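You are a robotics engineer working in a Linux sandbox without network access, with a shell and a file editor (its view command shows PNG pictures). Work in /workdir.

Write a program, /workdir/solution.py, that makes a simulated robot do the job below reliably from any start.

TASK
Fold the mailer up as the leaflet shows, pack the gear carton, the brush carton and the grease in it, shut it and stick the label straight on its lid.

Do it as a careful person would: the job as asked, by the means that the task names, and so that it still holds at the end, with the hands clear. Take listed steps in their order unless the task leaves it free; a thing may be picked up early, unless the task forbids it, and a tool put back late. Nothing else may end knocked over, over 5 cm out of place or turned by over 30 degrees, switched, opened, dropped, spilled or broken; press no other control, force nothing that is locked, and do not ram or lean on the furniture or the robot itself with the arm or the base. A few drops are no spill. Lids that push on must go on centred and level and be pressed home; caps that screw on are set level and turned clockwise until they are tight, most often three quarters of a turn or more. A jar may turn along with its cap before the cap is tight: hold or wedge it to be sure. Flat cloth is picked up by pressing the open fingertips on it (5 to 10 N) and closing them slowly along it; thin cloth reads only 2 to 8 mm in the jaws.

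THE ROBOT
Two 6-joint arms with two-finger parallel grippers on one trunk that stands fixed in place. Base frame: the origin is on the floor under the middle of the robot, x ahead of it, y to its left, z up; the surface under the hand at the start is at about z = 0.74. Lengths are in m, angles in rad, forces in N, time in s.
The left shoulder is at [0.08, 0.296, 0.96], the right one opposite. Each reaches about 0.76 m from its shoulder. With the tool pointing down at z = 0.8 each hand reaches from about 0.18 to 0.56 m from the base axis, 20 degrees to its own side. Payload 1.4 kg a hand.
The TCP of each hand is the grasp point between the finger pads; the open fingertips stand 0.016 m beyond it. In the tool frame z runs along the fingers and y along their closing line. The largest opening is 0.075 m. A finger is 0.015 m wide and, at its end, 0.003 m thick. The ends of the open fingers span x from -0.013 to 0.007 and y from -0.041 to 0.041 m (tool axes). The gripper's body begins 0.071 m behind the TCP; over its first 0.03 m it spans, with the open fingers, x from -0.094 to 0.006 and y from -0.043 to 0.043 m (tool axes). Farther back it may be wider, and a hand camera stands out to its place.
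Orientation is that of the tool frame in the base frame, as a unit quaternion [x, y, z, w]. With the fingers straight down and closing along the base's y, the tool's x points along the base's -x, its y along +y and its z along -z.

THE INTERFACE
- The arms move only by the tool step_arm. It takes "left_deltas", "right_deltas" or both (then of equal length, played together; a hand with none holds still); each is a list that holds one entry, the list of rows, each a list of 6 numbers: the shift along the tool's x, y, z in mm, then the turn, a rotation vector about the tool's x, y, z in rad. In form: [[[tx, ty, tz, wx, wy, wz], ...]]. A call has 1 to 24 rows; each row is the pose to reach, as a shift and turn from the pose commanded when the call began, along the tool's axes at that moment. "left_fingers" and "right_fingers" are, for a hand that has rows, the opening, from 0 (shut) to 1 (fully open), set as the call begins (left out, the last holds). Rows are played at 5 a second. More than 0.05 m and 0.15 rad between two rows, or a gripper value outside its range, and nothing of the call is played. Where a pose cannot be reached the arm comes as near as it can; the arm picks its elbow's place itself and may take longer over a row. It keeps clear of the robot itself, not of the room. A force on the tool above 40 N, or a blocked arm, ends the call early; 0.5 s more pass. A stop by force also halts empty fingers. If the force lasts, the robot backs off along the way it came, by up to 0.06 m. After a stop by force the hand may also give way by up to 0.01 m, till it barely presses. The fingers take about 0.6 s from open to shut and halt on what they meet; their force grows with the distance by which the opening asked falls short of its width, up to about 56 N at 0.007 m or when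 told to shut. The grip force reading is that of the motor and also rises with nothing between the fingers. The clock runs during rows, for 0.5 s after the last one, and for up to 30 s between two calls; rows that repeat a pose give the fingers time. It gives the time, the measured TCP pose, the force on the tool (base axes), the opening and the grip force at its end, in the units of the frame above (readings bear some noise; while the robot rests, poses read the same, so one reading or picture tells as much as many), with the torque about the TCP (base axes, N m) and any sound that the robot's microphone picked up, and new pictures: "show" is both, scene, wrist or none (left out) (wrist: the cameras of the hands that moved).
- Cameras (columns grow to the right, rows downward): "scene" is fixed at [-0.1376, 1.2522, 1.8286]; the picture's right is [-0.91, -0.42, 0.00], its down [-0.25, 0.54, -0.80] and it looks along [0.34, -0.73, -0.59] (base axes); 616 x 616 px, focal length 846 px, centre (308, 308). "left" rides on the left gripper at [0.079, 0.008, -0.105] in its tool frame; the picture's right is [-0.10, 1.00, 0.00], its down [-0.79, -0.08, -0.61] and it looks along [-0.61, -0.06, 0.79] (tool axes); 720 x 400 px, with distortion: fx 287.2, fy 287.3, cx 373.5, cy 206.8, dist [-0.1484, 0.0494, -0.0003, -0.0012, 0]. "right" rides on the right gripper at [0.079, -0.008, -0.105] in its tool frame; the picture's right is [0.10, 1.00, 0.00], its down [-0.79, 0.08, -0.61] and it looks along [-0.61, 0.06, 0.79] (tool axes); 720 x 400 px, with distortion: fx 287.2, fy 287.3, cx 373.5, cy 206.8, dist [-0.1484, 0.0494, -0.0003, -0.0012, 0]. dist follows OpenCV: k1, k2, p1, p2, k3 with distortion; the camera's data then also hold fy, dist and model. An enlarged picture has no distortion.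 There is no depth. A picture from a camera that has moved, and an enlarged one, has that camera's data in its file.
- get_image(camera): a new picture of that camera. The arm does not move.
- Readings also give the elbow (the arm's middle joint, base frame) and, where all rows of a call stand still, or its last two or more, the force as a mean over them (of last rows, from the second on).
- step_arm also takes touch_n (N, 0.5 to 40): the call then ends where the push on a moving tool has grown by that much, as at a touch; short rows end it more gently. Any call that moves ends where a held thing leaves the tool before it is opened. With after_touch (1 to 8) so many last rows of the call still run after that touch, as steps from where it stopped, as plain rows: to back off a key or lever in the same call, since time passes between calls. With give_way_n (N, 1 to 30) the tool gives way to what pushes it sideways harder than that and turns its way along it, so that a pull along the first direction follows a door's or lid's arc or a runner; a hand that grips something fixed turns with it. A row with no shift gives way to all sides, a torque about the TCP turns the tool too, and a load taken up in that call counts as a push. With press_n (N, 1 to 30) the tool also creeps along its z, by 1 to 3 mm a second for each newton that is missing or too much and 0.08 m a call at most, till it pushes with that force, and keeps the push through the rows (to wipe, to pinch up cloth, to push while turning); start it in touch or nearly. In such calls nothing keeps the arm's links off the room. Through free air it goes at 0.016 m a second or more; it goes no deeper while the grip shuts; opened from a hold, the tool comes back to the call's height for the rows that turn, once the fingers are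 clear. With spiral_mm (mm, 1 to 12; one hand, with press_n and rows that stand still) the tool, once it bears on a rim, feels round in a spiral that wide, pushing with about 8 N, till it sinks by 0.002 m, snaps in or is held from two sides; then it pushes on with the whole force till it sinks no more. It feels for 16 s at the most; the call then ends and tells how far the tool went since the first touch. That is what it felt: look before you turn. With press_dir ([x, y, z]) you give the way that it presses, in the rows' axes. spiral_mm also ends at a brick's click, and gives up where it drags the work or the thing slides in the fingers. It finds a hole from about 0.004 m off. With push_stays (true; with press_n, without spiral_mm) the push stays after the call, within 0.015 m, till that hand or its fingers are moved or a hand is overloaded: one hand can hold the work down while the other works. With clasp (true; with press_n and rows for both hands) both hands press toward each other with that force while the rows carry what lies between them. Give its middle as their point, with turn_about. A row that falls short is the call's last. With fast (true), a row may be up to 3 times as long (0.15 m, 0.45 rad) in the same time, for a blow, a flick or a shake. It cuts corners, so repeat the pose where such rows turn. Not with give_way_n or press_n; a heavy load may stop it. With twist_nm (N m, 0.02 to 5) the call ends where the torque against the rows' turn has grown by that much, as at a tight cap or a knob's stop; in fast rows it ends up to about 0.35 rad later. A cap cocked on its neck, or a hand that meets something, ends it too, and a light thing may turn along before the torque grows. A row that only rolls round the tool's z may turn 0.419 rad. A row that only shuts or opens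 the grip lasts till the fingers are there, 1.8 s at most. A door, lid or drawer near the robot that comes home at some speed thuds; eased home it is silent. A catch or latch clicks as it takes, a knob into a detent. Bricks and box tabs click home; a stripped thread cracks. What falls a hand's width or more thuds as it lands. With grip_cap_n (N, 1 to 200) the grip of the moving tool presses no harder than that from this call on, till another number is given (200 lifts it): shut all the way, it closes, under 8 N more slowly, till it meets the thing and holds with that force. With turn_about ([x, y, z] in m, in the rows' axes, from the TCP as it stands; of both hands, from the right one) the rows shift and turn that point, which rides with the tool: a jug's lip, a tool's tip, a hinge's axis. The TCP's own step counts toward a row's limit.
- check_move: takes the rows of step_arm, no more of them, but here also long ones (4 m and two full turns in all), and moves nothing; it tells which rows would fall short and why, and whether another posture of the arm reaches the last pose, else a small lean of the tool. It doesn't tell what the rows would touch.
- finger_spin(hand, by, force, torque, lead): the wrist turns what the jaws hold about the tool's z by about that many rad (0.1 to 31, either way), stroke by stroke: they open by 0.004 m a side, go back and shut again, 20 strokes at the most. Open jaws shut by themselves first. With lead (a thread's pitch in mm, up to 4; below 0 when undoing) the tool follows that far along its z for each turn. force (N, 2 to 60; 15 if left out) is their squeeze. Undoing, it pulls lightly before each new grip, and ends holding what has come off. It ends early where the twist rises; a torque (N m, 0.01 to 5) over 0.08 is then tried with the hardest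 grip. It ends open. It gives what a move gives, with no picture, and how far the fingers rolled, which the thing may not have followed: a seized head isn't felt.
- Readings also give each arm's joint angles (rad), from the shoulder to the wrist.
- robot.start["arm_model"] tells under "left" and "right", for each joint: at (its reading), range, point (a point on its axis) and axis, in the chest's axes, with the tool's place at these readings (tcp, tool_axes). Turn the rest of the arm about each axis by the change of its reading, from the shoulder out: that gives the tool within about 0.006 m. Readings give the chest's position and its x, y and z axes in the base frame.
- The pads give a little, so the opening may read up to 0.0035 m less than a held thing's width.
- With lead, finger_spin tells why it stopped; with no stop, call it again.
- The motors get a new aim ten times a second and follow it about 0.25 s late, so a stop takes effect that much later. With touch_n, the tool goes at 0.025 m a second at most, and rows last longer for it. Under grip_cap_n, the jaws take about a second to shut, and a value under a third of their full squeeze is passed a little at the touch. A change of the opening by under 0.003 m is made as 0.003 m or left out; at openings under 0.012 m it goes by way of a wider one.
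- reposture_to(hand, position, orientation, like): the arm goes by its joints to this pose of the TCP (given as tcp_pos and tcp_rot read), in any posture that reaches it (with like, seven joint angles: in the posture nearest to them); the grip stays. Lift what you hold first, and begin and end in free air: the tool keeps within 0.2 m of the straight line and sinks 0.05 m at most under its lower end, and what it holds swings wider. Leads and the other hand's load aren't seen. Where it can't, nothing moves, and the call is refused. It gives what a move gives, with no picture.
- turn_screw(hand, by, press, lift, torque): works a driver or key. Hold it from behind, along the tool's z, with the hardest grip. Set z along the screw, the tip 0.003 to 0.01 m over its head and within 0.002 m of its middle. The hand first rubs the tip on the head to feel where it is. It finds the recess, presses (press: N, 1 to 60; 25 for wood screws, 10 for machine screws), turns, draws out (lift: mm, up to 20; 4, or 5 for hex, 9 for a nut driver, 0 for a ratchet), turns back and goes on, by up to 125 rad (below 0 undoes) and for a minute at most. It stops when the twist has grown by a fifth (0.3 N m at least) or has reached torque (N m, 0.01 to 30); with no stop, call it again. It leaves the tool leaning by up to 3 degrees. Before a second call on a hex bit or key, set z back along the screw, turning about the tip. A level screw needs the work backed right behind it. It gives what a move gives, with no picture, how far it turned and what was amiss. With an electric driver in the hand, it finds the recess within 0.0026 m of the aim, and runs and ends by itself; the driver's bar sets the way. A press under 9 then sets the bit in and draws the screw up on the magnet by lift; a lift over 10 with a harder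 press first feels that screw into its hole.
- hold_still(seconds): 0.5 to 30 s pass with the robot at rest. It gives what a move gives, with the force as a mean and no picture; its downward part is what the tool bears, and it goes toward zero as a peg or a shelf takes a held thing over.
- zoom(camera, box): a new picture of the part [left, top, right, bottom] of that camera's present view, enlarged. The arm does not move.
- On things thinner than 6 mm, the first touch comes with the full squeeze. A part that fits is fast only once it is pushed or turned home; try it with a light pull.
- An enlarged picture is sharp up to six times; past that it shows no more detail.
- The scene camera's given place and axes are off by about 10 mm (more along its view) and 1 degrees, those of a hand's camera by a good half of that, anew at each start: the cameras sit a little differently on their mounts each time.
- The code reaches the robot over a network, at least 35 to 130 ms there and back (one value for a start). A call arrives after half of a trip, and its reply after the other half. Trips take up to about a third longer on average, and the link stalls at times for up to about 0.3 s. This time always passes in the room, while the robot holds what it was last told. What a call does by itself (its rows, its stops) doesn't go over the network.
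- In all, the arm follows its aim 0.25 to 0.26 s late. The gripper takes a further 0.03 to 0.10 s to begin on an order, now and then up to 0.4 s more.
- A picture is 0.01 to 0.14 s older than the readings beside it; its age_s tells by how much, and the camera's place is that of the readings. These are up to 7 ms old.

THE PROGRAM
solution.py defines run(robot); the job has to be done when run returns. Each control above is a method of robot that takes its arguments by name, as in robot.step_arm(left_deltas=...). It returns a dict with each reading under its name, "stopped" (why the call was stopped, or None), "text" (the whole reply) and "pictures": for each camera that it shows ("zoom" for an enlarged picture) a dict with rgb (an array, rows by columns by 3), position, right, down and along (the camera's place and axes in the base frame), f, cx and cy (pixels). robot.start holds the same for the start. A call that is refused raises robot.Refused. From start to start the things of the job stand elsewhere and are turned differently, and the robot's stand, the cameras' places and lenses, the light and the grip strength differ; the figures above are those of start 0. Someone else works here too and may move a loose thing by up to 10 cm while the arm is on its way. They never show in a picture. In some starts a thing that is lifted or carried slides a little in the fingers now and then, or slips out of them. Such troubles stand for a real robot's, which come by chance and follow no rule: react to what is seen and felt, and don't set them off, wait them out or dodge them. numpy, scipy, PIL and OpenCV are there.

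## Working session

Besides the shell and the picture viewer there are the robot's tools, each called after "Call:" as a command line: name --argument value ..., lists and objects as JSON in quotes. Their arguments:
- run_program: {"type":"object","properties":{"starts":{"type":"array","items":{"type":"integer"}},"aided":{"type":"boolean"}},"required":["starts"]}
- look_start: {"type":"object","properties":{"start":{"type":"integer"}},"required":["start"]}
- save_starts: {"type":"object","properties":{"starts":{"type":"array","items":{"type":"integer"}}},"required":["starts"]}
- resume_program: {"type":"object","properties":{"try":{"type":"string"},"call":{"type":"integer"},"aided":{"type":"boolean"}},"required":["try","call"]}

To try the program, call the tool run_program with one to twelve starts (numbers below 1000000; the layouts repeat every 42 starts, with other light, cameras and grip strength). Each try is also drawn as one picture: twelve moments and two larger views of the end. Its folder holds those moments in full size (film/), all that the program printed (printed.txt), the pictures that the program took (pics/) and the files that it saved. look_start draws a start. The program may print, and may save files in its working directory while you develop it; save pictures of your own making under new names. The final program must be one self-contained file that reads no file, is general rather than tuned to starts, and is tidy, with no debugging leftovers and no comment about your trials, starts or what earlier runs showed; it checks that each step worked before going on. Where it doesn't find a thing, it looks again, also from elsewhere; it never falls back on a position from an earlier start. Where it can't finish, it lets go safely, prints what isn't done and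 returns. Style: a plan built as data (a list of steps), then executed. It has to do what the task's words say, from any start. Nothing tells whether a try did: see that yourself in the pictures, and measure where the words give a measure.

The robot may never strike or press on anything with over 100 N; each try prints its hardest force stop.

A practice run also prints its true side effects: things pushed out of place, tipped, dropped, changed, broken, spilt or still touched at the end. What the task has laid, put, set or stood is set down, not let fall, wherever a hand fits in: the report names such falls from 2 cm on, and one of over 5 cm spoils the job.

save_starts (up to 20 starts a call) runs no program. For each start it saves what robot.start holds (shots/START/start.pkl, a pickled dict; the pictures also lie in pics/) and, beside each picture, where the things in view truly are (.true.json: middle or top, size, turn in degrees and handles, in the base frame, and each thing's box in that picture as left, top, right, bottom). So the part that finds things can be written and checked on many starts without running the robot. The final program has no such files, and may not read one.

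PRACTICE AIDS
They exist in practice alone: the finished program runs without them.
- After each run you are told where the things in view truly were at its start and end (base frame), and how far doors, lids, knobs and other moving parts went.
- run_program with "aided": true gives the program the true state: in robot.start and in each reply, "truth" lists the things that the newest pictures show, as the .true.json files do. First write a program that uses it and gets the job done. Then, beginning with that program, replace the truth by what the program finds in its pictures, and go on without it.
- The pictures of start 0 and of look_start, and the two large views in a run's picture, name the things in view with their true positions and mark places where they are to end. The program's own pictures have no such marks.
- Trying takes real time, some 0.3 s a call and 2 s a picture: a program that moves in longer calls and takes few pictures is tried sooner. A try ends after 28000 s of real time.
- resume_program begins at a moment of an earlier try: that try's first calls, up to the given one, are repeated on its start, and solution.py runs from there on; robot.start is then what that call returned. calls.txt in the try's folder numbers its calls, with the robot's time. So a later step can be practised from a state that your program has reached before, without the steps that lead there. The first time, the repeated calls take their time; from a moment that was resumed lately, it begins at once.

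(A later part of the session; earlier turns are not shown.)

```bash
cd /workdir; ls; wc -l src/* dev/*; cat src/a_math.py src/b_card.py
```

```text
__pycache__
dev
old
pics
runs
shots
solution.py
src
start0
v
    118 src/a_math.py
    124 src/b_card.py
    153 src/c_view.py
    286 src/d_arm.py
    152 src/e_body.py
    259 src/f_hand.py
    295 src/g_moves.py
    159 src/h_rehearse.py
     87 src/hh_grasp.py
    125 src/i_route.py
    155 src/j_pilot.py
    112 src/k_things.py
    218 src/m_job.py
     87 src/n_survey.py
    218 src/o_plan.py
     30 dev/base0.py
     38 dev/bot1.py
      3 dev/build.sh
      0 dev/cache
    604 dev/cal1.pkl
     17 dev/calx.pkl
   1868 dev/coll.pkl
     23 dev/coll.py
    295 dev/coll2.pkl
      2 dev/coll3.pkl
     69 dev/dry.py
     13 dev/e1.py
     60 dev/e1_old.py
     25 dev/e2.py
     17 dev/e_tilt.py
    176 dev/frames.pkl
     18 dev/geo.py
     66 dev/harness.py
     58 dev/job.py
     37 dev/k0.py
    109 dev/kin.py
      2 dev/l.sh
      4 dev/last.sh
     17 dev/lay.py
     10 dev/leaf.pkl
      6 dev/lib.py
     26 dev/lib0.py
     14 dev/mont.py
     13 dev/outl.py
     24 dev/rect.py
     13 dev/rooms.py
     10 dev/survey.py
     13 dev/t1.py
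     11 dev/t10.py
     17 dev/t12.py
     14 dev/t13.py
     25 dev/t14.py
      8 dev/t15.py
     20 dev/t16.py
     16 dev/t17.py
     17 dev/t18.py
     16 dev/t19.py
     24 dev/t2.py
     39 dev/t20.py
     10 dev/t21.py
     31 dev/t22.py
     18 dev/t23.py
     84 dev/t3.py
     33 dev/t30.py
     11 dev/t31.py
     20 dev/t32.py
     10 dev/t33.py
     10 dev/t4.py
     14 dev/t5.py
     15 dev/t6.py
     20 dev/t7.py
     16 dev/t8.py
     15 dev/t9.py
     17 dev/tops.py
     26 dev/truth.py
     96 dev/vis0.py
   6881 total
import re
from collections import namedtuple
from contextlib import suppress
from copy import copy
from functools import partial
from itertools import combinations

import cv2
import numpy as np
from scipy.ndimage import minimum_filter
from scipy.spatial.transform import Rotation

MM = 1e-3
HANDS = ("left", "right")
UP = np.array([0.0, 0.0, 1.0])
BENCH = 0.74


def other_hand(name):
    return HANDS[1 - HANDS.index(name)]


# ---------------------------------------------------------------- poses

def turn(vector):
    """Rotation matrix of a rotation vector."""
    return cv2.Rodrigues(np.asarray(vector, float))[0]


def rotvec(matrix):
    return Rotation.from_matrix(matrix).as_rotvec()


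def pose(position=(0, 0, 0), rotation=None):
    out = np.eye(4)
    out[:3, 3] = position
    if rotation is not None:
        out[:3, :3] = rotation
    return out


def inverse(frame):
    return pose(-frame[:3, :3].T @ frame[:3, 3], frame[:3, :3].T)


def apply(frame, points):
    return np.asarray(points, float) @ frame[:3, :3].T + frame[:3, 3]


def nudge(six):
    """Pose made of a shift and a rotation vector."""
    return pose(six[:3], turn(six[3:]))


def twist(frame):
    return np.r_[frame[:3, 3], rotvec(frame[:3, :3])]


def hinge(point, axis, angle):
    rotation = turn(np.asarray(axis, float) * angle)
    return pose(point - rotation @ point, rotation)


def blend(a, b, share):
    step = rotvec(a[:3, :3].T @ b[:3, :3])
    return pose(a[:3, 3] + share * (b[:3, 3] - a[:3, 3]), a[:3, :3] @ turn(step * share))


def unit(vector):
    vector = np.asarray(vector, float)
    return vector / np.linalg.norm(vector, axis=-1, keepdims=True)


def flat_pose(x, y, yaw, z=0.0):
    return pose([x, y, z], turn(UP * yaw))


def heading(frame):
    return np.arctan2(frame[1, 0], frame[0, 0])


def wrap(angle, period=2 * np.pi):
    return (angle + period / 2) % period - period / 2


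class Chain:
    """Kinematics of one arm in the base frame."""

    def __init__(self, model, chest):
        self.used = [k for k, axis in enumerate(model["axis"]) if np.any(axis)]
        self.axis = unit(np.array(model["axis"])[self.used] @ chest[:3, :3].T)
        self.point = apply(chest, np.array(model["point"])[self.used])
        self.at = np.array(model["at"])[self.used]
        self.low, self.high = np.array(model["range"])[self.used].T
        u, _, vt = np.linalg.svd(np.array(model["tool_axes"]).T)
        self.tool = chest @ pose(model["tcp"], u @ vt)

    def forward(self, q):
        """Tool pose, and a point on and the direction of each joint's axis."""
        frame, points, axes = np.eye(4), [], []
        for point, axis, angle in zip(self.point, self.axis, q - self.at):
            points.append(apply(frame, point))
            axes.append(frame[:3, :3] @ axis)
            frame = frame @ hinge(point, axis, angle)
        return frame @ self.tool, np.array(points), np.array(axes)

    def solve(self, target, q):
        """Joint angles near q for a tool pose, and their distance from the joints' ends."""
        q = np.array(q, float)
        for _ in range(40):
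            tool, points, axes = self.forward(q)
            error = np.r_[target[:3, 3] - tool[:3, 3], 0.2 * rotvec(target[:3, :3] @ tool[:3, :3].T)]
            if np.linalg.norm(error) < 2e-5:
                return q, min((q - self.low).min(), (self.high - q).min())
            jacobian = np.vstack([np.cross(axes, tool[:3, 3] - points).T, 0.2 * axes.T])
            step = np.linalg.solve(jacobian.T @ jacobian + 1e-5 * np.eye(6), jacobian.T @ error)
            q += step * min(1.0, 0.4 / np.abs(step).max())
        return q, -1.0


# ---------------------------------------------------------------- the mailer's cutting pattern
# Box frame: x to the box's right, y from its front to its back, z up, origin in the middle of the floor panel.

CARD = 2.8 * MM
HALF_LENGTH, HALF_DEPTH, WALL = 93.2, 56.5, 58.0


def _mirror(points, sx=1, sy=1):
    points = [(sx * x, sy * y) for x, y in points]
    return points if sx * sy > 0 else points[::-1]


def _symmetric(right_half):
    return right_half + _mirror(right_half, sx=-1)


def _pattern():
    """name: (parent, point on the crease, crease axis, outline), in mm, outlines anticlockwise."""
    notch = [(9.3 * np.sin(a), -113.9 + 9.3 * np.cos(a)) for a in np.linspace(0.15, np.pi / 2, 5)]
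    ear = [(90, 59.4), (136.8, 59.4), (141, 63.6), (141, 96.4), (116.6, 110.3), (90, 112)]
    outer = [(93.2, -56.5), (97.5, -57.5), (151.3, -57.5), (151.3, 57.5), (97.5, 57.5), (93.2, 56.5)]
    top = [(151.3, -53.5), (158.1, -53.2), (158.1, 53.2), (151.3, 53.5)]
    tabs = [(212.3, -50.5), (212.3, -40.2), (215.2, -38.5), (215.2, -20.5), (212.3, -18.6)]
    inner = [(158.1, -53.2)] + tabs + _mirror(tabs, sy=-1) + [(158.1, 53.2)]
    wing = [(82.2, 117.1), (89.2, 118.2), (97.9, 122), (106.3, 128.4), (114.5, 137.8), (122.6, 149.2),
            (130.5, 163.1), (130.5, 199.9), (82.2, 217.3)]
    tuck = [(77.2, 224.2), (77.2, 253.2), (75.8, 261.9), (70.8, 269.4), (63.7, 274.1), (54.5, 275.5)]
    panels = {
        "floor": (None, None, None, _symmetric([(93.2, -56.5), (93.2, 56.5)])),
        "front": ("floor", (0, -56.5), (-1, 0), _symmetric(notch + [(90, -113.9), (90, -56.5)])),
        "back": ("floor", (0, 56.5), (1, 0), _symmetric([(90, 56.5), (90, 114.5)])),
        "lid": ("back", (0, 114.5), (1, 0), _symmetric([(82.2, 114.5), (82.2, 224.2)])),
        "tuck": ("lid", (0, 224.2), (1, 0), _symmetric(tuck)),
    }
    for s, side in ((1, "right"), (-1, "left")):
        axis = (0, -s)
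        panels[side + " front ear"] = ("front", (90 * s, 0), axis, _mirror(ear, s, -1))
        panels[side + " back ear"] = ("back", (90 * s, 0), axis, _mirror(ear, s))
        panels[side + " outer"] = ("floor", (93.2 * s, 0), axis, _mirror(outer, s))
        panels[side + " top"] = (side + " outer", (151.3 * s, 0), axis, _mirror(top, s))
        panels[side + " inner"] = (side + " top", (158.1 * s, 0), axis, _mirror(inner, s))
        panels[side + " wing"] = ("lid", (82.2 * s, 0), axis, _mirror(wing, s))
    return panels


PANELS = _pattern()
CREASES = [name for name in PANELS if name != "floor"]
SLOTS = [_mirror([(83.8, 17.8), (88.3, 17.8), (88.3, 41.3), (83.8, 41.3)], sx, sy)
         for sx in (1, -1) for sy in (1, -1)]


def panel_frames(angles):
    """For crease angles in degrees: each panel's map from the flat pattern to the box frame."""
    frames = {"floor": np.eye(4)}
    for name in CREASES:
        parent, point, axis, _ = PANELS[name]
        fold = hinge(np.r_[point, 0] * MM, np.r_[axis, 0], np.radians(angles.get(name, 0.0)))
        frames[name] = frames[parent] @ fold
    return frames


def _inside(outline, points):
    """Which of these 2-D points lie within the polygon."""
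    a = np.asarray(outline, float)
    b = np.roll(a, -1, 0)
    x, y = points[:, :1], points[:, 1:2]
    rise = np.where(b[:, 1] == a[:, 1], 1e-9, b[:, 1] - a[:, 1])
    crossing = ((a[:, 1] > y) != (b[:, 1] > y)) & (x < a[:, 0] + (y - a[:, 1]) * (b[:, 0] - a[:, 0]) / rise)
    return crossing.sum(1) % 2 == 1


def _edge_samples(outline, spacing):
    """Points along a polygon and their outward normals."""
    a = np.asarray(outline, float)
    points, normals = [], []
    for p, q in zip(a, np.roll(a, -1, 0)):
        count = int(np.linalg.norm(q - p) / spacing)
        for k in range(count):
            points.append(p + (q - p) * (k + 0.5) / count)
            normals.append(unit([q[1] - p[1], p[0] - q[0]]))
    return np.reshape(points, (-1, 2)), np.reshape(normals, (-1, 2))


def _blank_rim(spacing=4.0):
    """The flat blank's free edges, slots included, on its upper face."""
    points, normals = [], []
    for *_, outline in PANELS.values():
        p, n = _edge_samples(outline, spacing)
        free = ~np.any([_inside(other[3], p + gap * n) for other in PANELS.values() for gap in (1, 4, 7)], 0)
        points.append(p[free])
        normals.append(n[free])
    for slot in SLOTS:
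        p, n = _edge_samples(slot, spacing)
        points.append(p)
        normals.append(-n)
    points, normals = np.vstack(points), np.vstack(normals)
    return np.c_[points * MM, np.full(len(points), CARD / 2)], np.c_[normals, np.zeros(len(points))]


RIM_POINTS, RIM_NORMALS = _blank_rim()


def _pattern_map():
    """The flat pattern in cells of 1 mm, holding each panel's number."""
    cells = np.full((600, 600), -1, np.int32)
    for number, (*_, outline) in enumerate(PANELS.values()):
        cv2.fillPoly(cells, [np.round((np.array(outline) + 299.5) * 16).astype(np.int32)], number, shift=4)
    return cells


PATTERN = _pattern_map()


def card_hides(frames, eye, points, spare=1.0 * MM):
    """Which points lie behind a panel as seen from the eye, and farther than spare from its plane."""
    stack = np.array([frames[name] for name in PANELS])
    axes, origins = stack[:, :3, :3], stack[:, None, :3, 3]
    near, far = (eye - origins) @ axes, (points - origins) @ axes
    through = (near[..., 2] * far[..., 2] < 0) & (np.abs(far[..., 2]) > spare)
    share = near[..., 2:] / np.where(through[..., None], near[..., 2:] - far[..., 2:], 1)
    cells = ((near + share * (far - near))[..., :2] / MM + 300).clip(0, 599).astype(int)
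    return (through & (PATTERN[cells[..., 1], cells[..., 0]] == np.arange(len(stack))[:, None])).any(0)wc: dev/cache: Is a directory
```

```bash
cd /workdir; cat src/c_view.py src/d_arm.py
```

```text
# ---------------------------------------------------------------- pictures

class View:
    """One picture with its lens; frame is the camera's pose (x right, y down, z along)."""

    def __init__(self, picture):
        self.rgb = np.asarray(picture["rgb"])
        self.f = np.array([picture["f"], picture.get("fy", picture["f"])], float)
        self.centre = np.array([picture["cx"], picture["cy"]], float) - 0.5
        self.dist = np.asarray(picture.get("dist", np.zeros(5)), float)
        u, _, vt = np.linalg.svd(np.array([picture["right"], picture["down"], picture["along"]]).T)
        self.frame = pose(picture["position"], u @ vt)
        self.smooth = cv2.GaussianBlur(self.rgb.astype(np.float32), (0, 0), 0.6)

    def pixels(self, local):
        """Pixels of points given in the camera's axes; nan where the lens can't see them."""
        xy = local[..., :2] / np.maximum(local[..., 2:], 1e-3)
        x, y = xy[..., 0], xy[..., 1]
        r2 = x * x + y * y
        k1, k2, p1, p2, k3 = self.dist
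        gain = 1 + r2 * (k1 + r2 * (k2 + r2 * k3))
        bent = np.stack([x * gain + 2 * p1 * x * y + p2 * (r2 + 2 * x * x),
                         y * gain + 2 * p2 * x * y + p1 * (r2 + 2 * y * y)], -1)
        return np.where((local[..., 2:] > 0.02) & (r2[..., None] < 4), bent * self.f + self.centre, np.nan)

    def project(self, points, frame=None):
        return self.pixels(apply(inverse(self.frame if frame is None else frame), points))

    def rays(self, pixels):
        """Directions of these pixels in the camera's axes."""
        lens = np.array([[self.f[0], 0, self.centre[0]], [0, self.f[1], self.centre[1]], [0, 0, 1]])
        stop = (cv2.TERM_CRITERIA_COUNT, 30, 0)
        xy = cv2.undistortPointsIter(np.reshape(pixels, (-1, 1, 2)).astype(float), lens, self.dist, None, None, stop)
        return np.c_[xy.reshape(-1, 2), np.ones(len(xy))]

    def holds(self, pixels, margin=2):
        rows, columns = self.rgb.shape[:2]
        u, v = np.nan_to_num(pixels[..., 0], nan=-99), np.nan_to_num(pixels[..., 1], nan=-99)
        return (u > margin) & (u < columns - 1 - margin) & (v > margin) & (v < rows - 1 - margin)

    def colours(self, pixels):
        """Colours at a 2-D array of pixels."""
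        grid = np.nan_to_num(pixels, nan=-99).astype(np.float32)
        return cv2.remap(self.smooth, grid[..., 0], grid[..., 1], cv2.INTER_LINEAR)


def is_card(rgb):
    r, g, b = np.moveaxis(rgb, -1, 0)
    return (r > 1.03 * g) & (r < 1.6 * g) & (g > 1.08 * b) & (r > 1.22 * b) & (r < 2.6 * b) & (r > 45)


def is_bench(rgb):
    r, g, b = np.moveaxis(rgb, -1, 0)
    return (g > 1.12 * r) & (g > 0.98 * b)


def find_rim(view, frame, reach):
    """Matches of the flat blank's rim for a camera pose in the box frame: points, image normals, found pixels."""
    at = view.project(RIM_POINTS, frame)
    tangent = view.project(RIM_POINTS + np.cross(UP, RIM_NORMALS) * MM, frame) - at
    seen = view.holds(at, 4) & np.isfinite(tangent).all(1)
    if seen.sum() < 10:
        return np.zeros((0, 3)), np.zeros((0, 2)), np.zeros((0, 2))
    at, tangent = at[seen], unit(tangent[seen])
    normal = np.c_[-tangent[:, 1], tangent[:, 0]]
    steps = np.arange(-reach - 3, reach + 3.01, 0.5)
    strip = view.colours(at[:, None] + steps[None, :, None] * normal[:, None])
    red = strip[..., 0]
    drop = np.zeros_like(red)
    drop[:, 1:-1] = red[:, :-2] - red[:, 2:]
    card, bench = is_card(strip), is_bench(strip)
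    fits = np.zeros_like(card)
    fits[:, 6:-6] = card[:, 2:-10] & (bench[:, 10:-2] | bench[:, 12:] | bench[:, 8:-4])
    score = drop * fits * (1 - 0.5 * np.abs(steps) / (reach + 3))
    best = score.argmax(1).clip(1, len(steps) - 2)
    k = np.arange(len(at))
    before, peak, after = drop[k, best - 1], drop[k, best], drop[k, best + 1]
    good = (score[k, best] > 5) & (peak >= before) & (peak >= after)
    offset = steps[best] + 0.25 * (before - after) / np.minimum(before - 2 * peak + after, -1e-3)
    return RIM_POINTS[seen][good], normal[good], (at + offset[:, None] * normal)[good]


def fit_camera(view, frame, reaches=(8, 4, 2, 2)):
    """The camera's pose in the box frame from the flat blank's rim: pose, covariance, quality."""
    for reach in reaches:
        points, normal, found = find_rim(view, frame, reach)
        if len(points) < 30:
            return frame, None, 0.0
        for _ in range(4):
            def misfit(six):
                return np.nan_to_num(((view.project(points, frame @ nudge(six)) - found) * normal).sum(1))
            r = misfit(np.zeros(6))
            jacobian = np.stack([(misfit(e * 1e-5) - r) / 1e-5 for e in np.eye(6)], 1)
            weighted = jacobian.T / (1 + (r / max(reach / 4, 0.4)) ** 2) / 0.4 ** 2
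            damping = np.diag([1e4] * 3 + [1e3] * 3) * reach ** 2
            frame = frame @ nudge(-np.linalg.solve(weighted @ jacobian + damping, weighted @ r))
    return frame, np.linalg.inv(weighted @ jacobian + np.eye(6)), float((np.abs(r) < 0.6).sum())


def top_view(view, frame, z, origin, shape, cell):
    """The picture laid on the level plane at height z; rows run along y, columns along x."""
    rows, columns = np.indices(shape)
    points = np.stack([origin[0] + columns * cell, origin[1] + rows * cell, np.full(shape, z)], -1)
    at = view.project(points, frame)
    return view.colours(at), view.holds(at)


def search_blank(view, frame, keep=3):
    """Likely poses of the flat blank on the bench, best first."""
    cell, half = 0.008, 42
    origin = np.array([-0.25, -0.75])
    rgb, seen = top_view(view, frame, BENCH, origin, (190, 160), cell)
    card, bench = (is_card(rgb) & seen).astype(np.float32), (is_bench(rgb) & seen).astype(np.float32)
    found = []
    for yaw in np.radians(np.arange(0, 360, 5)):
        shape = np.zeros((2 * half + 1,) * 2, np.uint8)
        for *_, outline in PANELS.values():
            corners = np.array(outline) * MM @ turn(UP * yaw)[:2, :2].T / cell + half
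            cv2.fillPoly(shape, [np.round(corners * 16).astype(np.int32)], 1, shift=4)
        ring = cv2.dilate(shape, np.ones((7, 7), np.uint8)) - shape
        score = cv2.matchTemplate(card - bench, shape - ring.astype(np.float32), cv2.TM_CCORR)
        _, top, _, (column, row) = cv2.minMaxLoc(score)
        found.append((top, yaw, origin + (np.array([column, row]) + half) * cell))
    chosen = []
    for top, yaw, place in sorted(found, key=lambda f: -f[0]):
        if top > 300 and all(abs(wrap(yaw - heading(other))) > 0.15 for other in chosen):
            chosen.append(flat_pose(*place, yaw, BENCH + CARD / 2))
    return chosen[:keep]


def lock_on_blank(view, frame, blank=None):
    """Camera pose in the box frame, from a guess of the blank's pose or else by search; None if it isn't seen."""
    best = (None, None, 0.0)
    if blank is not None:
        best = fit_camera(view, inverse(blank) @ frame, (12, 8, 4, 2, 2))
    if not rim_agrees(view, *best):
        for guess in search_blank(view, frame):
            fit = fit_camera(view, inverse(guess) @ frame, (20, 15, 12, 8, 4, 2, 2))
            best = max(best, fit, key=lambda f: f[2])
    return best[:2] if rim_agrees(view, *best) else None


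def rim_agrees(view, frame, covariance, quality):
    """Whether a fit explains nearly all of the rim that is in the open."""
    if covariance is None or quality < 70:
        return False
    inner = view.project(RIM_POINTS - 0.004 * RIM_NORMALS, frame)
    outer = view.project(RIM_POINTS + 0.004 * RIM_NORMALS, frame)
    seen = view.holds(inner) & view.holds(outer)
    inner, outer = view.colours(inner[None])[0], view.colours(outer[None])[0]
    return quality > 0.6 * (seen & (is_card(inner) | is_bench(inner)) & (is_card(outer) | is_bench(outer))).sum()


# ---------------------------------------------------------------- the arms and their errors
# The motors' readings miss the real hand by millimetres and degrees. Each arm gets a model of that:
# joint offsets, sag, small shifts of each joint's axis and of the camera, fitted to pictures of the blank.

TIP = pose([-0.001, 0, 0.016])
DEG = np.pi / 180
ERROR_MEAN = np.r_[np.zeros(6), np.array([0, 0.03, 0.015, 0.28, 0.46, 0]) * DEG,
                   0, 0, -0.002, 0, -0.85 * DEG, 0, np.zeros(36)]
ERROR_SPREAD = np.r_[0.01, 0.01, 0.012, 0.06, 0.035, 0.045, np.array([1e-3, 0.02, 0.02, 0.06, 0.08, 1e-3]) * DEG,
                     0.014, 0.005, 0.003, 0.004, 0.005, 0.01,
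                     np.ravel([[shift * MM] * 3 + [6e-4] * 3 for shift in (0.3, 1.8, 2.2, 0.5, 0.6)]),
                     [0.0045] * 3, [0.004] * 3]
PLAY = np.array([0, 0, 0, 0.1, 0.07, 0]) * DEG
STIFFNESS = np.array([80.0, 80, 80, 10, 10, 10])
FRICTION = np.array([0.13, 0.23, 0.18, 0.1, 0.25, 0.18]) * DEG
NO_PUSH = np.zeros(3)


class Failed(Exception):
    """A step did not work out."""


class Arm:
    def __init__(self, name, start):
        self.name = name
        self.side = 1 if name == "left" else -1
        chest = pose(start["chest position"], turn(rotvec(np.array(start["chest axes"]).T)))
        self.chain = Chain(start["arm_model"][name], chest)
        self.real = Chain(start["arm_model"][name], chest)
        self.linkage = Linkage(self.chain)
        self.take_reading(start)
        self.mount = inverse(self.read) @ View(start["pictures"][name]).frame
        self.set_errors(ERROR_MEAN.copy())
        self.resync()

    def take_reading(self, reply):
        rotation = Rotation.from_quat(reply[self.name + "_tcp_rot"]).as_matrix()
        self.read = pose(reply[self.name + "_tcp_pos"], rotation)
        self.q = self.chain.solve(self.read, np.array(reply[self.name + "_joint angles"])[self.chain.used])[0]
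        self.width = reply[self.name + "_gripper_width"]

    def resync(self):
        """Take the present pose for the commanded one."""
        self.command, self.q_command, self.q_aim, self.lead = self.read, self.q, self.q, np.zeros(6)
        self.aim, self.push = self.tip, NO_PUSH

    def set_errors(self, errors):
        self.errors = errors
        frame = np.eye(4)
        for k, (point, axis) in enumerate(zip(self.chain.point, self.chain.axis)):
            frame = frame @ pose(point) @ nudge(errors[12 + 6 * k:18 + 6 * k]) @ pose(-point)
            self.real.point[k], self.real.axis[k] = apply(frame, point), frame[:3, :3] @ axis
            frame = frame @ hinge(point, axis, errors[k])
        self.real.tool = frame @ self.chain.tool @ TIP
        self.camera = inverse(TIP) @ self.mount @ nudge(errors[-6:])

    def weight_torques(self, q):
        tool, points, axes = self.chain.forward(q)
        centres = [(points[k] + points[k + 1]) / 2 for k in (1, 2, 3)] + [points[5], apply(tool, [-0.04, 0, -0.1])]
        torques = np.zeros(6)
        for k, (centre, mass) in enumerate(zip(centres, (1.2, 1.0, 0.45, 0.4, 0.7)), 2):
            lever = centre - points[:k]
            torques[:k] -= 9.81 * mass * (axes[:k, 0] * lever[:, 1] - axes[:k, 1] * lever[:, 0])
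        return torques

    def sag(self, q):
        torques = self.weight_torques(q)
        return self.errors[6:12] * torques + PLAY * np.tanh(torques / 0.05)

    def tip_at(self, q):
        """Real pose of the fingertips' middle for these joint readings."""
        return self.real.forward(q + self.sag(q))[0]

    @property
    def strain(self):
        """The joints' torques against what the hand touches."""
        return STIFFNESS * (self.q_command - self.lead - self.q)

    @property
    def tip(self):
        return self.tip_at(self.q - self.errors[6:12] * self.strain)

    @property
    def posture(self):
        """The real joint angles."""
        return self.q + self.errors[:6] + self.sag(self.q)

    def levers(self, q):
        """Joint torques for each newton at the fingertips."""
        tool, points, axes = self.chain.forward(q)
        return np.cross(axes, apply(tool, TIP[:3, 3]) - points)

    @property
    def force(self):
        """The force with which the fingertips push, from the joints' give."""
        weights = 1 / (STIFFNESS * FRICTION.clip(0.2 * DEG))
        return np.linalg.lstsq(self.levers(self.q) * weights[:, None], self.strain * weights, rcond=None)[0]

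    def joints_for(self, tip, near):
        """Joint readings that bring the real fingertips to this pose, and their margin to the joints' ends."""
        q, margin = self.real.solve(tip, near)
        return q - self.sag(q), margin

    def order(self, q, push):
        """The tool pose to command next, leading the joints by their friction and by their give under the push."""
        self.lead = np.clip(self.lead + 2 * (q - self.q_aim), -FRICTION, FRICTION)
        self.q_aim, self.aim, self.push = q, self.tip_at(q), push
        self.q_command = q + self.lead + (1 / STIFFNESS + self.errors[6:12]) * (self.levers(q) @ push)
        self.command = self.chain.forward(self.q_command)[0]
        return self.command

    def camera_model(self, q):
        """The real camera pose, with its derivatives (in its own axes) by the errors and by the joints."""
        tip, points, axes = self.real.forward(q + self.sag(q))
        frame = tip @ self.camera
        back, lever = frame[:3, :3].T, frame[:3, 3] - points
        joints = np.vstack([back @ np.cross(axes, lever).T, back @ axes.T])
        columns = [joints, joints * self.weight_torques(q)]
        link = np.eye(3)
        for k in range(6):
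            columns.append(np.block([[back @ link, back @ np.cross(link.T, lever[k]).T],
                                     [np.zeros((3, 3)), back @ link]]))
            link = turn(axes[k] * (q[k] - self.chain.at[k] + self.errors[k])) @ link
        return frame, np.hstack(columns + [np.eye(6)]), joints


class Survey:
    """Fits both arms' errors, the scene camera's pose and the blank's places to all sightings of the flat blank."""

    def __init__(self, arms, scene_frame):
        self.arms, self.given = arms, scene_frame
        self.scene_error = np.zeros(6)
        self.places, self.sightings = [], []

    @property
    def scene(self):
        return self.given @ nudge(self.scene_error)

    def blank(self, index=-1):
        return flat_pose(*self.places[index], BENCH + CARD / 2)

    def new_place(self, frame):
        self.places.append(np.r_[frame[:2, 3], heading(frame)])

    def add(self, camera, in_box, covariance):
        q = self.arms[camera].q.copy() if camera in HANDS else None
        self.sightings.append((camera, q, len(self.places) - 1, in_box, covariance))

    def solve(self, rounds=3):
        n = len(ERROR_MEAN)
        slots = {"left": slice(0, n), "right": slice(n, 2 * n), "scene": slice(2 * n, 2 * n + 6)}
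        spread = np.r_[ERROR_SPREAD, ERROR_SPREAD, [0.01] * 3, [0.012] * 3, np.ones(3 * len(self.places))]
        for _ in range(rounds):
            x = np.r_[self.arms["left"].errors, self.arms["right"].errors, self.scene_error, np.ravel(self.places)]
            normal = np.diag(spread ** -2)
            pull = normal @ (np.r_[ERROR_MEAN, ERROR_MEAN, np.zeros(6), np.ravel(self.places)] - x)
            for camera, q, place, in_box, covariance in self.sightings:
                jacobian = np.zeros((6, len(x)))
                noise = covariance + np.diag([3e-4] * 3 + [6e-4] * 3) ** 2
                if camera == "scene":
                    frame, jacobian[:, slots[camera]] = self.scene, np.eye(6)
                else:
                    frame, jacobian[:, slots[camera]], joints = self.arms[camera].camera_model(q)
                    noise = noise + (joints * (np.array([1.6, 0.4, 0.1, 0.7, 0.4, 0.3]) * 1e-3) ** 2) @ joints.T
                blank, back = self.blank(place), frame[:3, :3].T
                first = 2 * n + 6 + 3 * place
                jacobian[:3, first:first + 2] = -back[:, :2]
                jacobian[:, first + 2] = -np.r_[back @ np.cross(UP, frame[:3, 3] - blank[:3, 3]), back @ UP]
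                error = twist(inverse(frame) @ blank @ in_box)
                weight = np.linalg.inv(noise)
                if len(self.sightings) > 8 and np.linalg.norm(error[:3]) < 0.015:
                    weight /= 1 + error @ weight @ error / 40
                normal += jacobian.T @ weight @ jacobian
                pull += jacobian.T @ weight @ error
            x += np.linalg.solve(normal, pull)
            for name in HANDS:
                self.arms[name].set_errors(x[slots[name]])
            self.scene_error, self.places = x[slots["scene"]], list(x[2 * n + 6:].reshape(-1, 3))
        self.covariance = np.linalg.inv(normal)
        for arm in self.arms.values():
            arm.aim = arm.tip_at(arm.q_aim)


def tool_axes(facing, lean=0.0, towards=0.0):
    """Fingers down with the camera looking to the heading facing, then the tips leant out to a heading (degrees)."""
    upright = turn(UP * facing * DEG) @ np.diag([-1.0, 1.0, -1.0])
    return turn(np.array([np.sin(towards * DEG), -np.cos(towards * DEG), 0]) * lean * DEG) @ upright


def waypoints(path):
    """A path as a list of (pose, push)."""
    return [point if isinstance(point, tuple) else (point, NO_PUSH)
            for point in (path if isinstance(path, list) else [path])]


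class Rig:
    """The robot, driven by real fingertip poses."""

    def __init__(self, robot):
        self.robot = robot
        self.arms = {name: Arm(name, robot.start) for name in HANDS}
        self.reply, self.clicks = robot.start, 0

    def note(self, reply):
        self.reply = reply
        self.clicks += reply["text"].count("click")
        for arm in self.arms.values():
            arm.take_reading(reply)
        return reply

    def look(self, camera):
        return View(self.robot.get_image(camera=camera)["pictures"][camera])

    def zoom(self, camera, box):
        return View(self.robot.zoom(camera=camera, box=[int(v) for v in box])["pictures"]["zoom"])

    def rows(self, paths, pace):
        """Each hand's joints and push, row by row; raises Failed where a row can't be reached."""
        paths = {name: waypoints(path) for name, path in paths.items()}
        last = {name: (self.arms[name].aim, self.arms[name].push) for name in paths}
        joints = {name: self.arms[name].q_aim for name in paths}
        rows = []
        for k in range(max(len(path) for path in paths.values())):
            goal = {name: path[min(k, len(path) - 1)] for name, path in paths.items()}
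            count = 1
            for name in paths:
                step = twist(inverse(last[name][0]) @ goal[name][0])
                needs = (np.linalg.norm(step[:3]) / pace, np.linalg.norm(step[3:]) / min(0.11, 10 * pace),
                         np.linalg.norm(goal[name][1] - last[name][1]) / 2.5)
                count = max(count, int(np.ceil(max(needs) - 0.05)))
            for share in np.arange(1, count + 1) / count:
                row = {}
                for name in paths:
                    (a, push_a), (b, push_b) = last[name], goal[name]
                    joints[name], margin = self.arms[name].joints_for(blend(a, b, share), joints[name])
                    if margin < 0.03:
                        raise Failed(f"the {name} hand can't reach {np.round(b[:3, 3], 3)}")
                    row[name] = joints[name], push_a + share * (push_b - push_a)
                rows.append(row)
            last = goal
        return rows

    def move(self, paths, pace=0.03, fingers=None, rest=1, carrying=False, **options):
        """Follow lists of fingertip poses, each with a push if need be, at pace metres a row.
        Card that brushes both fingers passes for a held thing; unless carrying, its leaving stops nothing."""
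        rows, brushes = self.rows(paths, pace), 4
        rows += [rows[-1]] * rest
        for name, width in (fingers or {}).items():
            options[name + "_fingers"] = float(np.clip(width / 0.075, 0, 1))
        while rows:
            size = int(np.ceil(len(rows) / np.ceil(len(rows) / 24)))
            for name in rows[0]:
                arm = self.arms[name]
                origin = inverse(arm.command)
                deltas = [twist(origin @ arm.order(*row[name])) for row in rows[:size]]
                options[name + "_deltas"] = [np.round(np.array(deltas) / [MM, MM, MM, 1, 1, 1], 5).tolist()]
            reply = self.note(self.robot.step_arm(**options))
            stop = reply["stopped"] or ("a hand fell short of its path" if "out of reach" in reply["text"] else "")
            if stop:
                idle = {name: (arm.aim, arm.push) for name, arm in self.arms.items() if name not in paths}
                for arm in self.arms.values():
                    arm.resync()
                row = re.search(r"row (\d+)", stop)
                if carrying or not row or "left the tool" not in stop or not brushes:
                    raise Failed(stop)
                size, brushes = max(int(row.group(1)) - 1, 0), brushes - 1
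                goal = {name: (self.arms[name].tip_at(q), push) for name, (q, push) in rows[size].items()}
                self.move({**goal, **idle}, 0.02, rest=0)
            rows = rows[size:]
        return reply

    def wait(self, seconds):
        self.note(self.robot.hold_still(seconds=seconds))

    def settle(self, name, target, push):
        """Bring a hand onto the target in spite of the joints' friction: along its push, if it has one."""
        arm = self.arms[name]
        for _ in range(3):
            miss = (target - arm.tip)[:3, 3]
            if push.any():
                miss = unit(push) * np.clip(miss @ unit(push), -0.006, 0.006)
            if np.linalg.norm(miss) < 0.8 * MM:
                break
            self.move({name: (pose(arm.aim[:3, 3] + miss, target[:3, :3]), push)}, 0.007)
```

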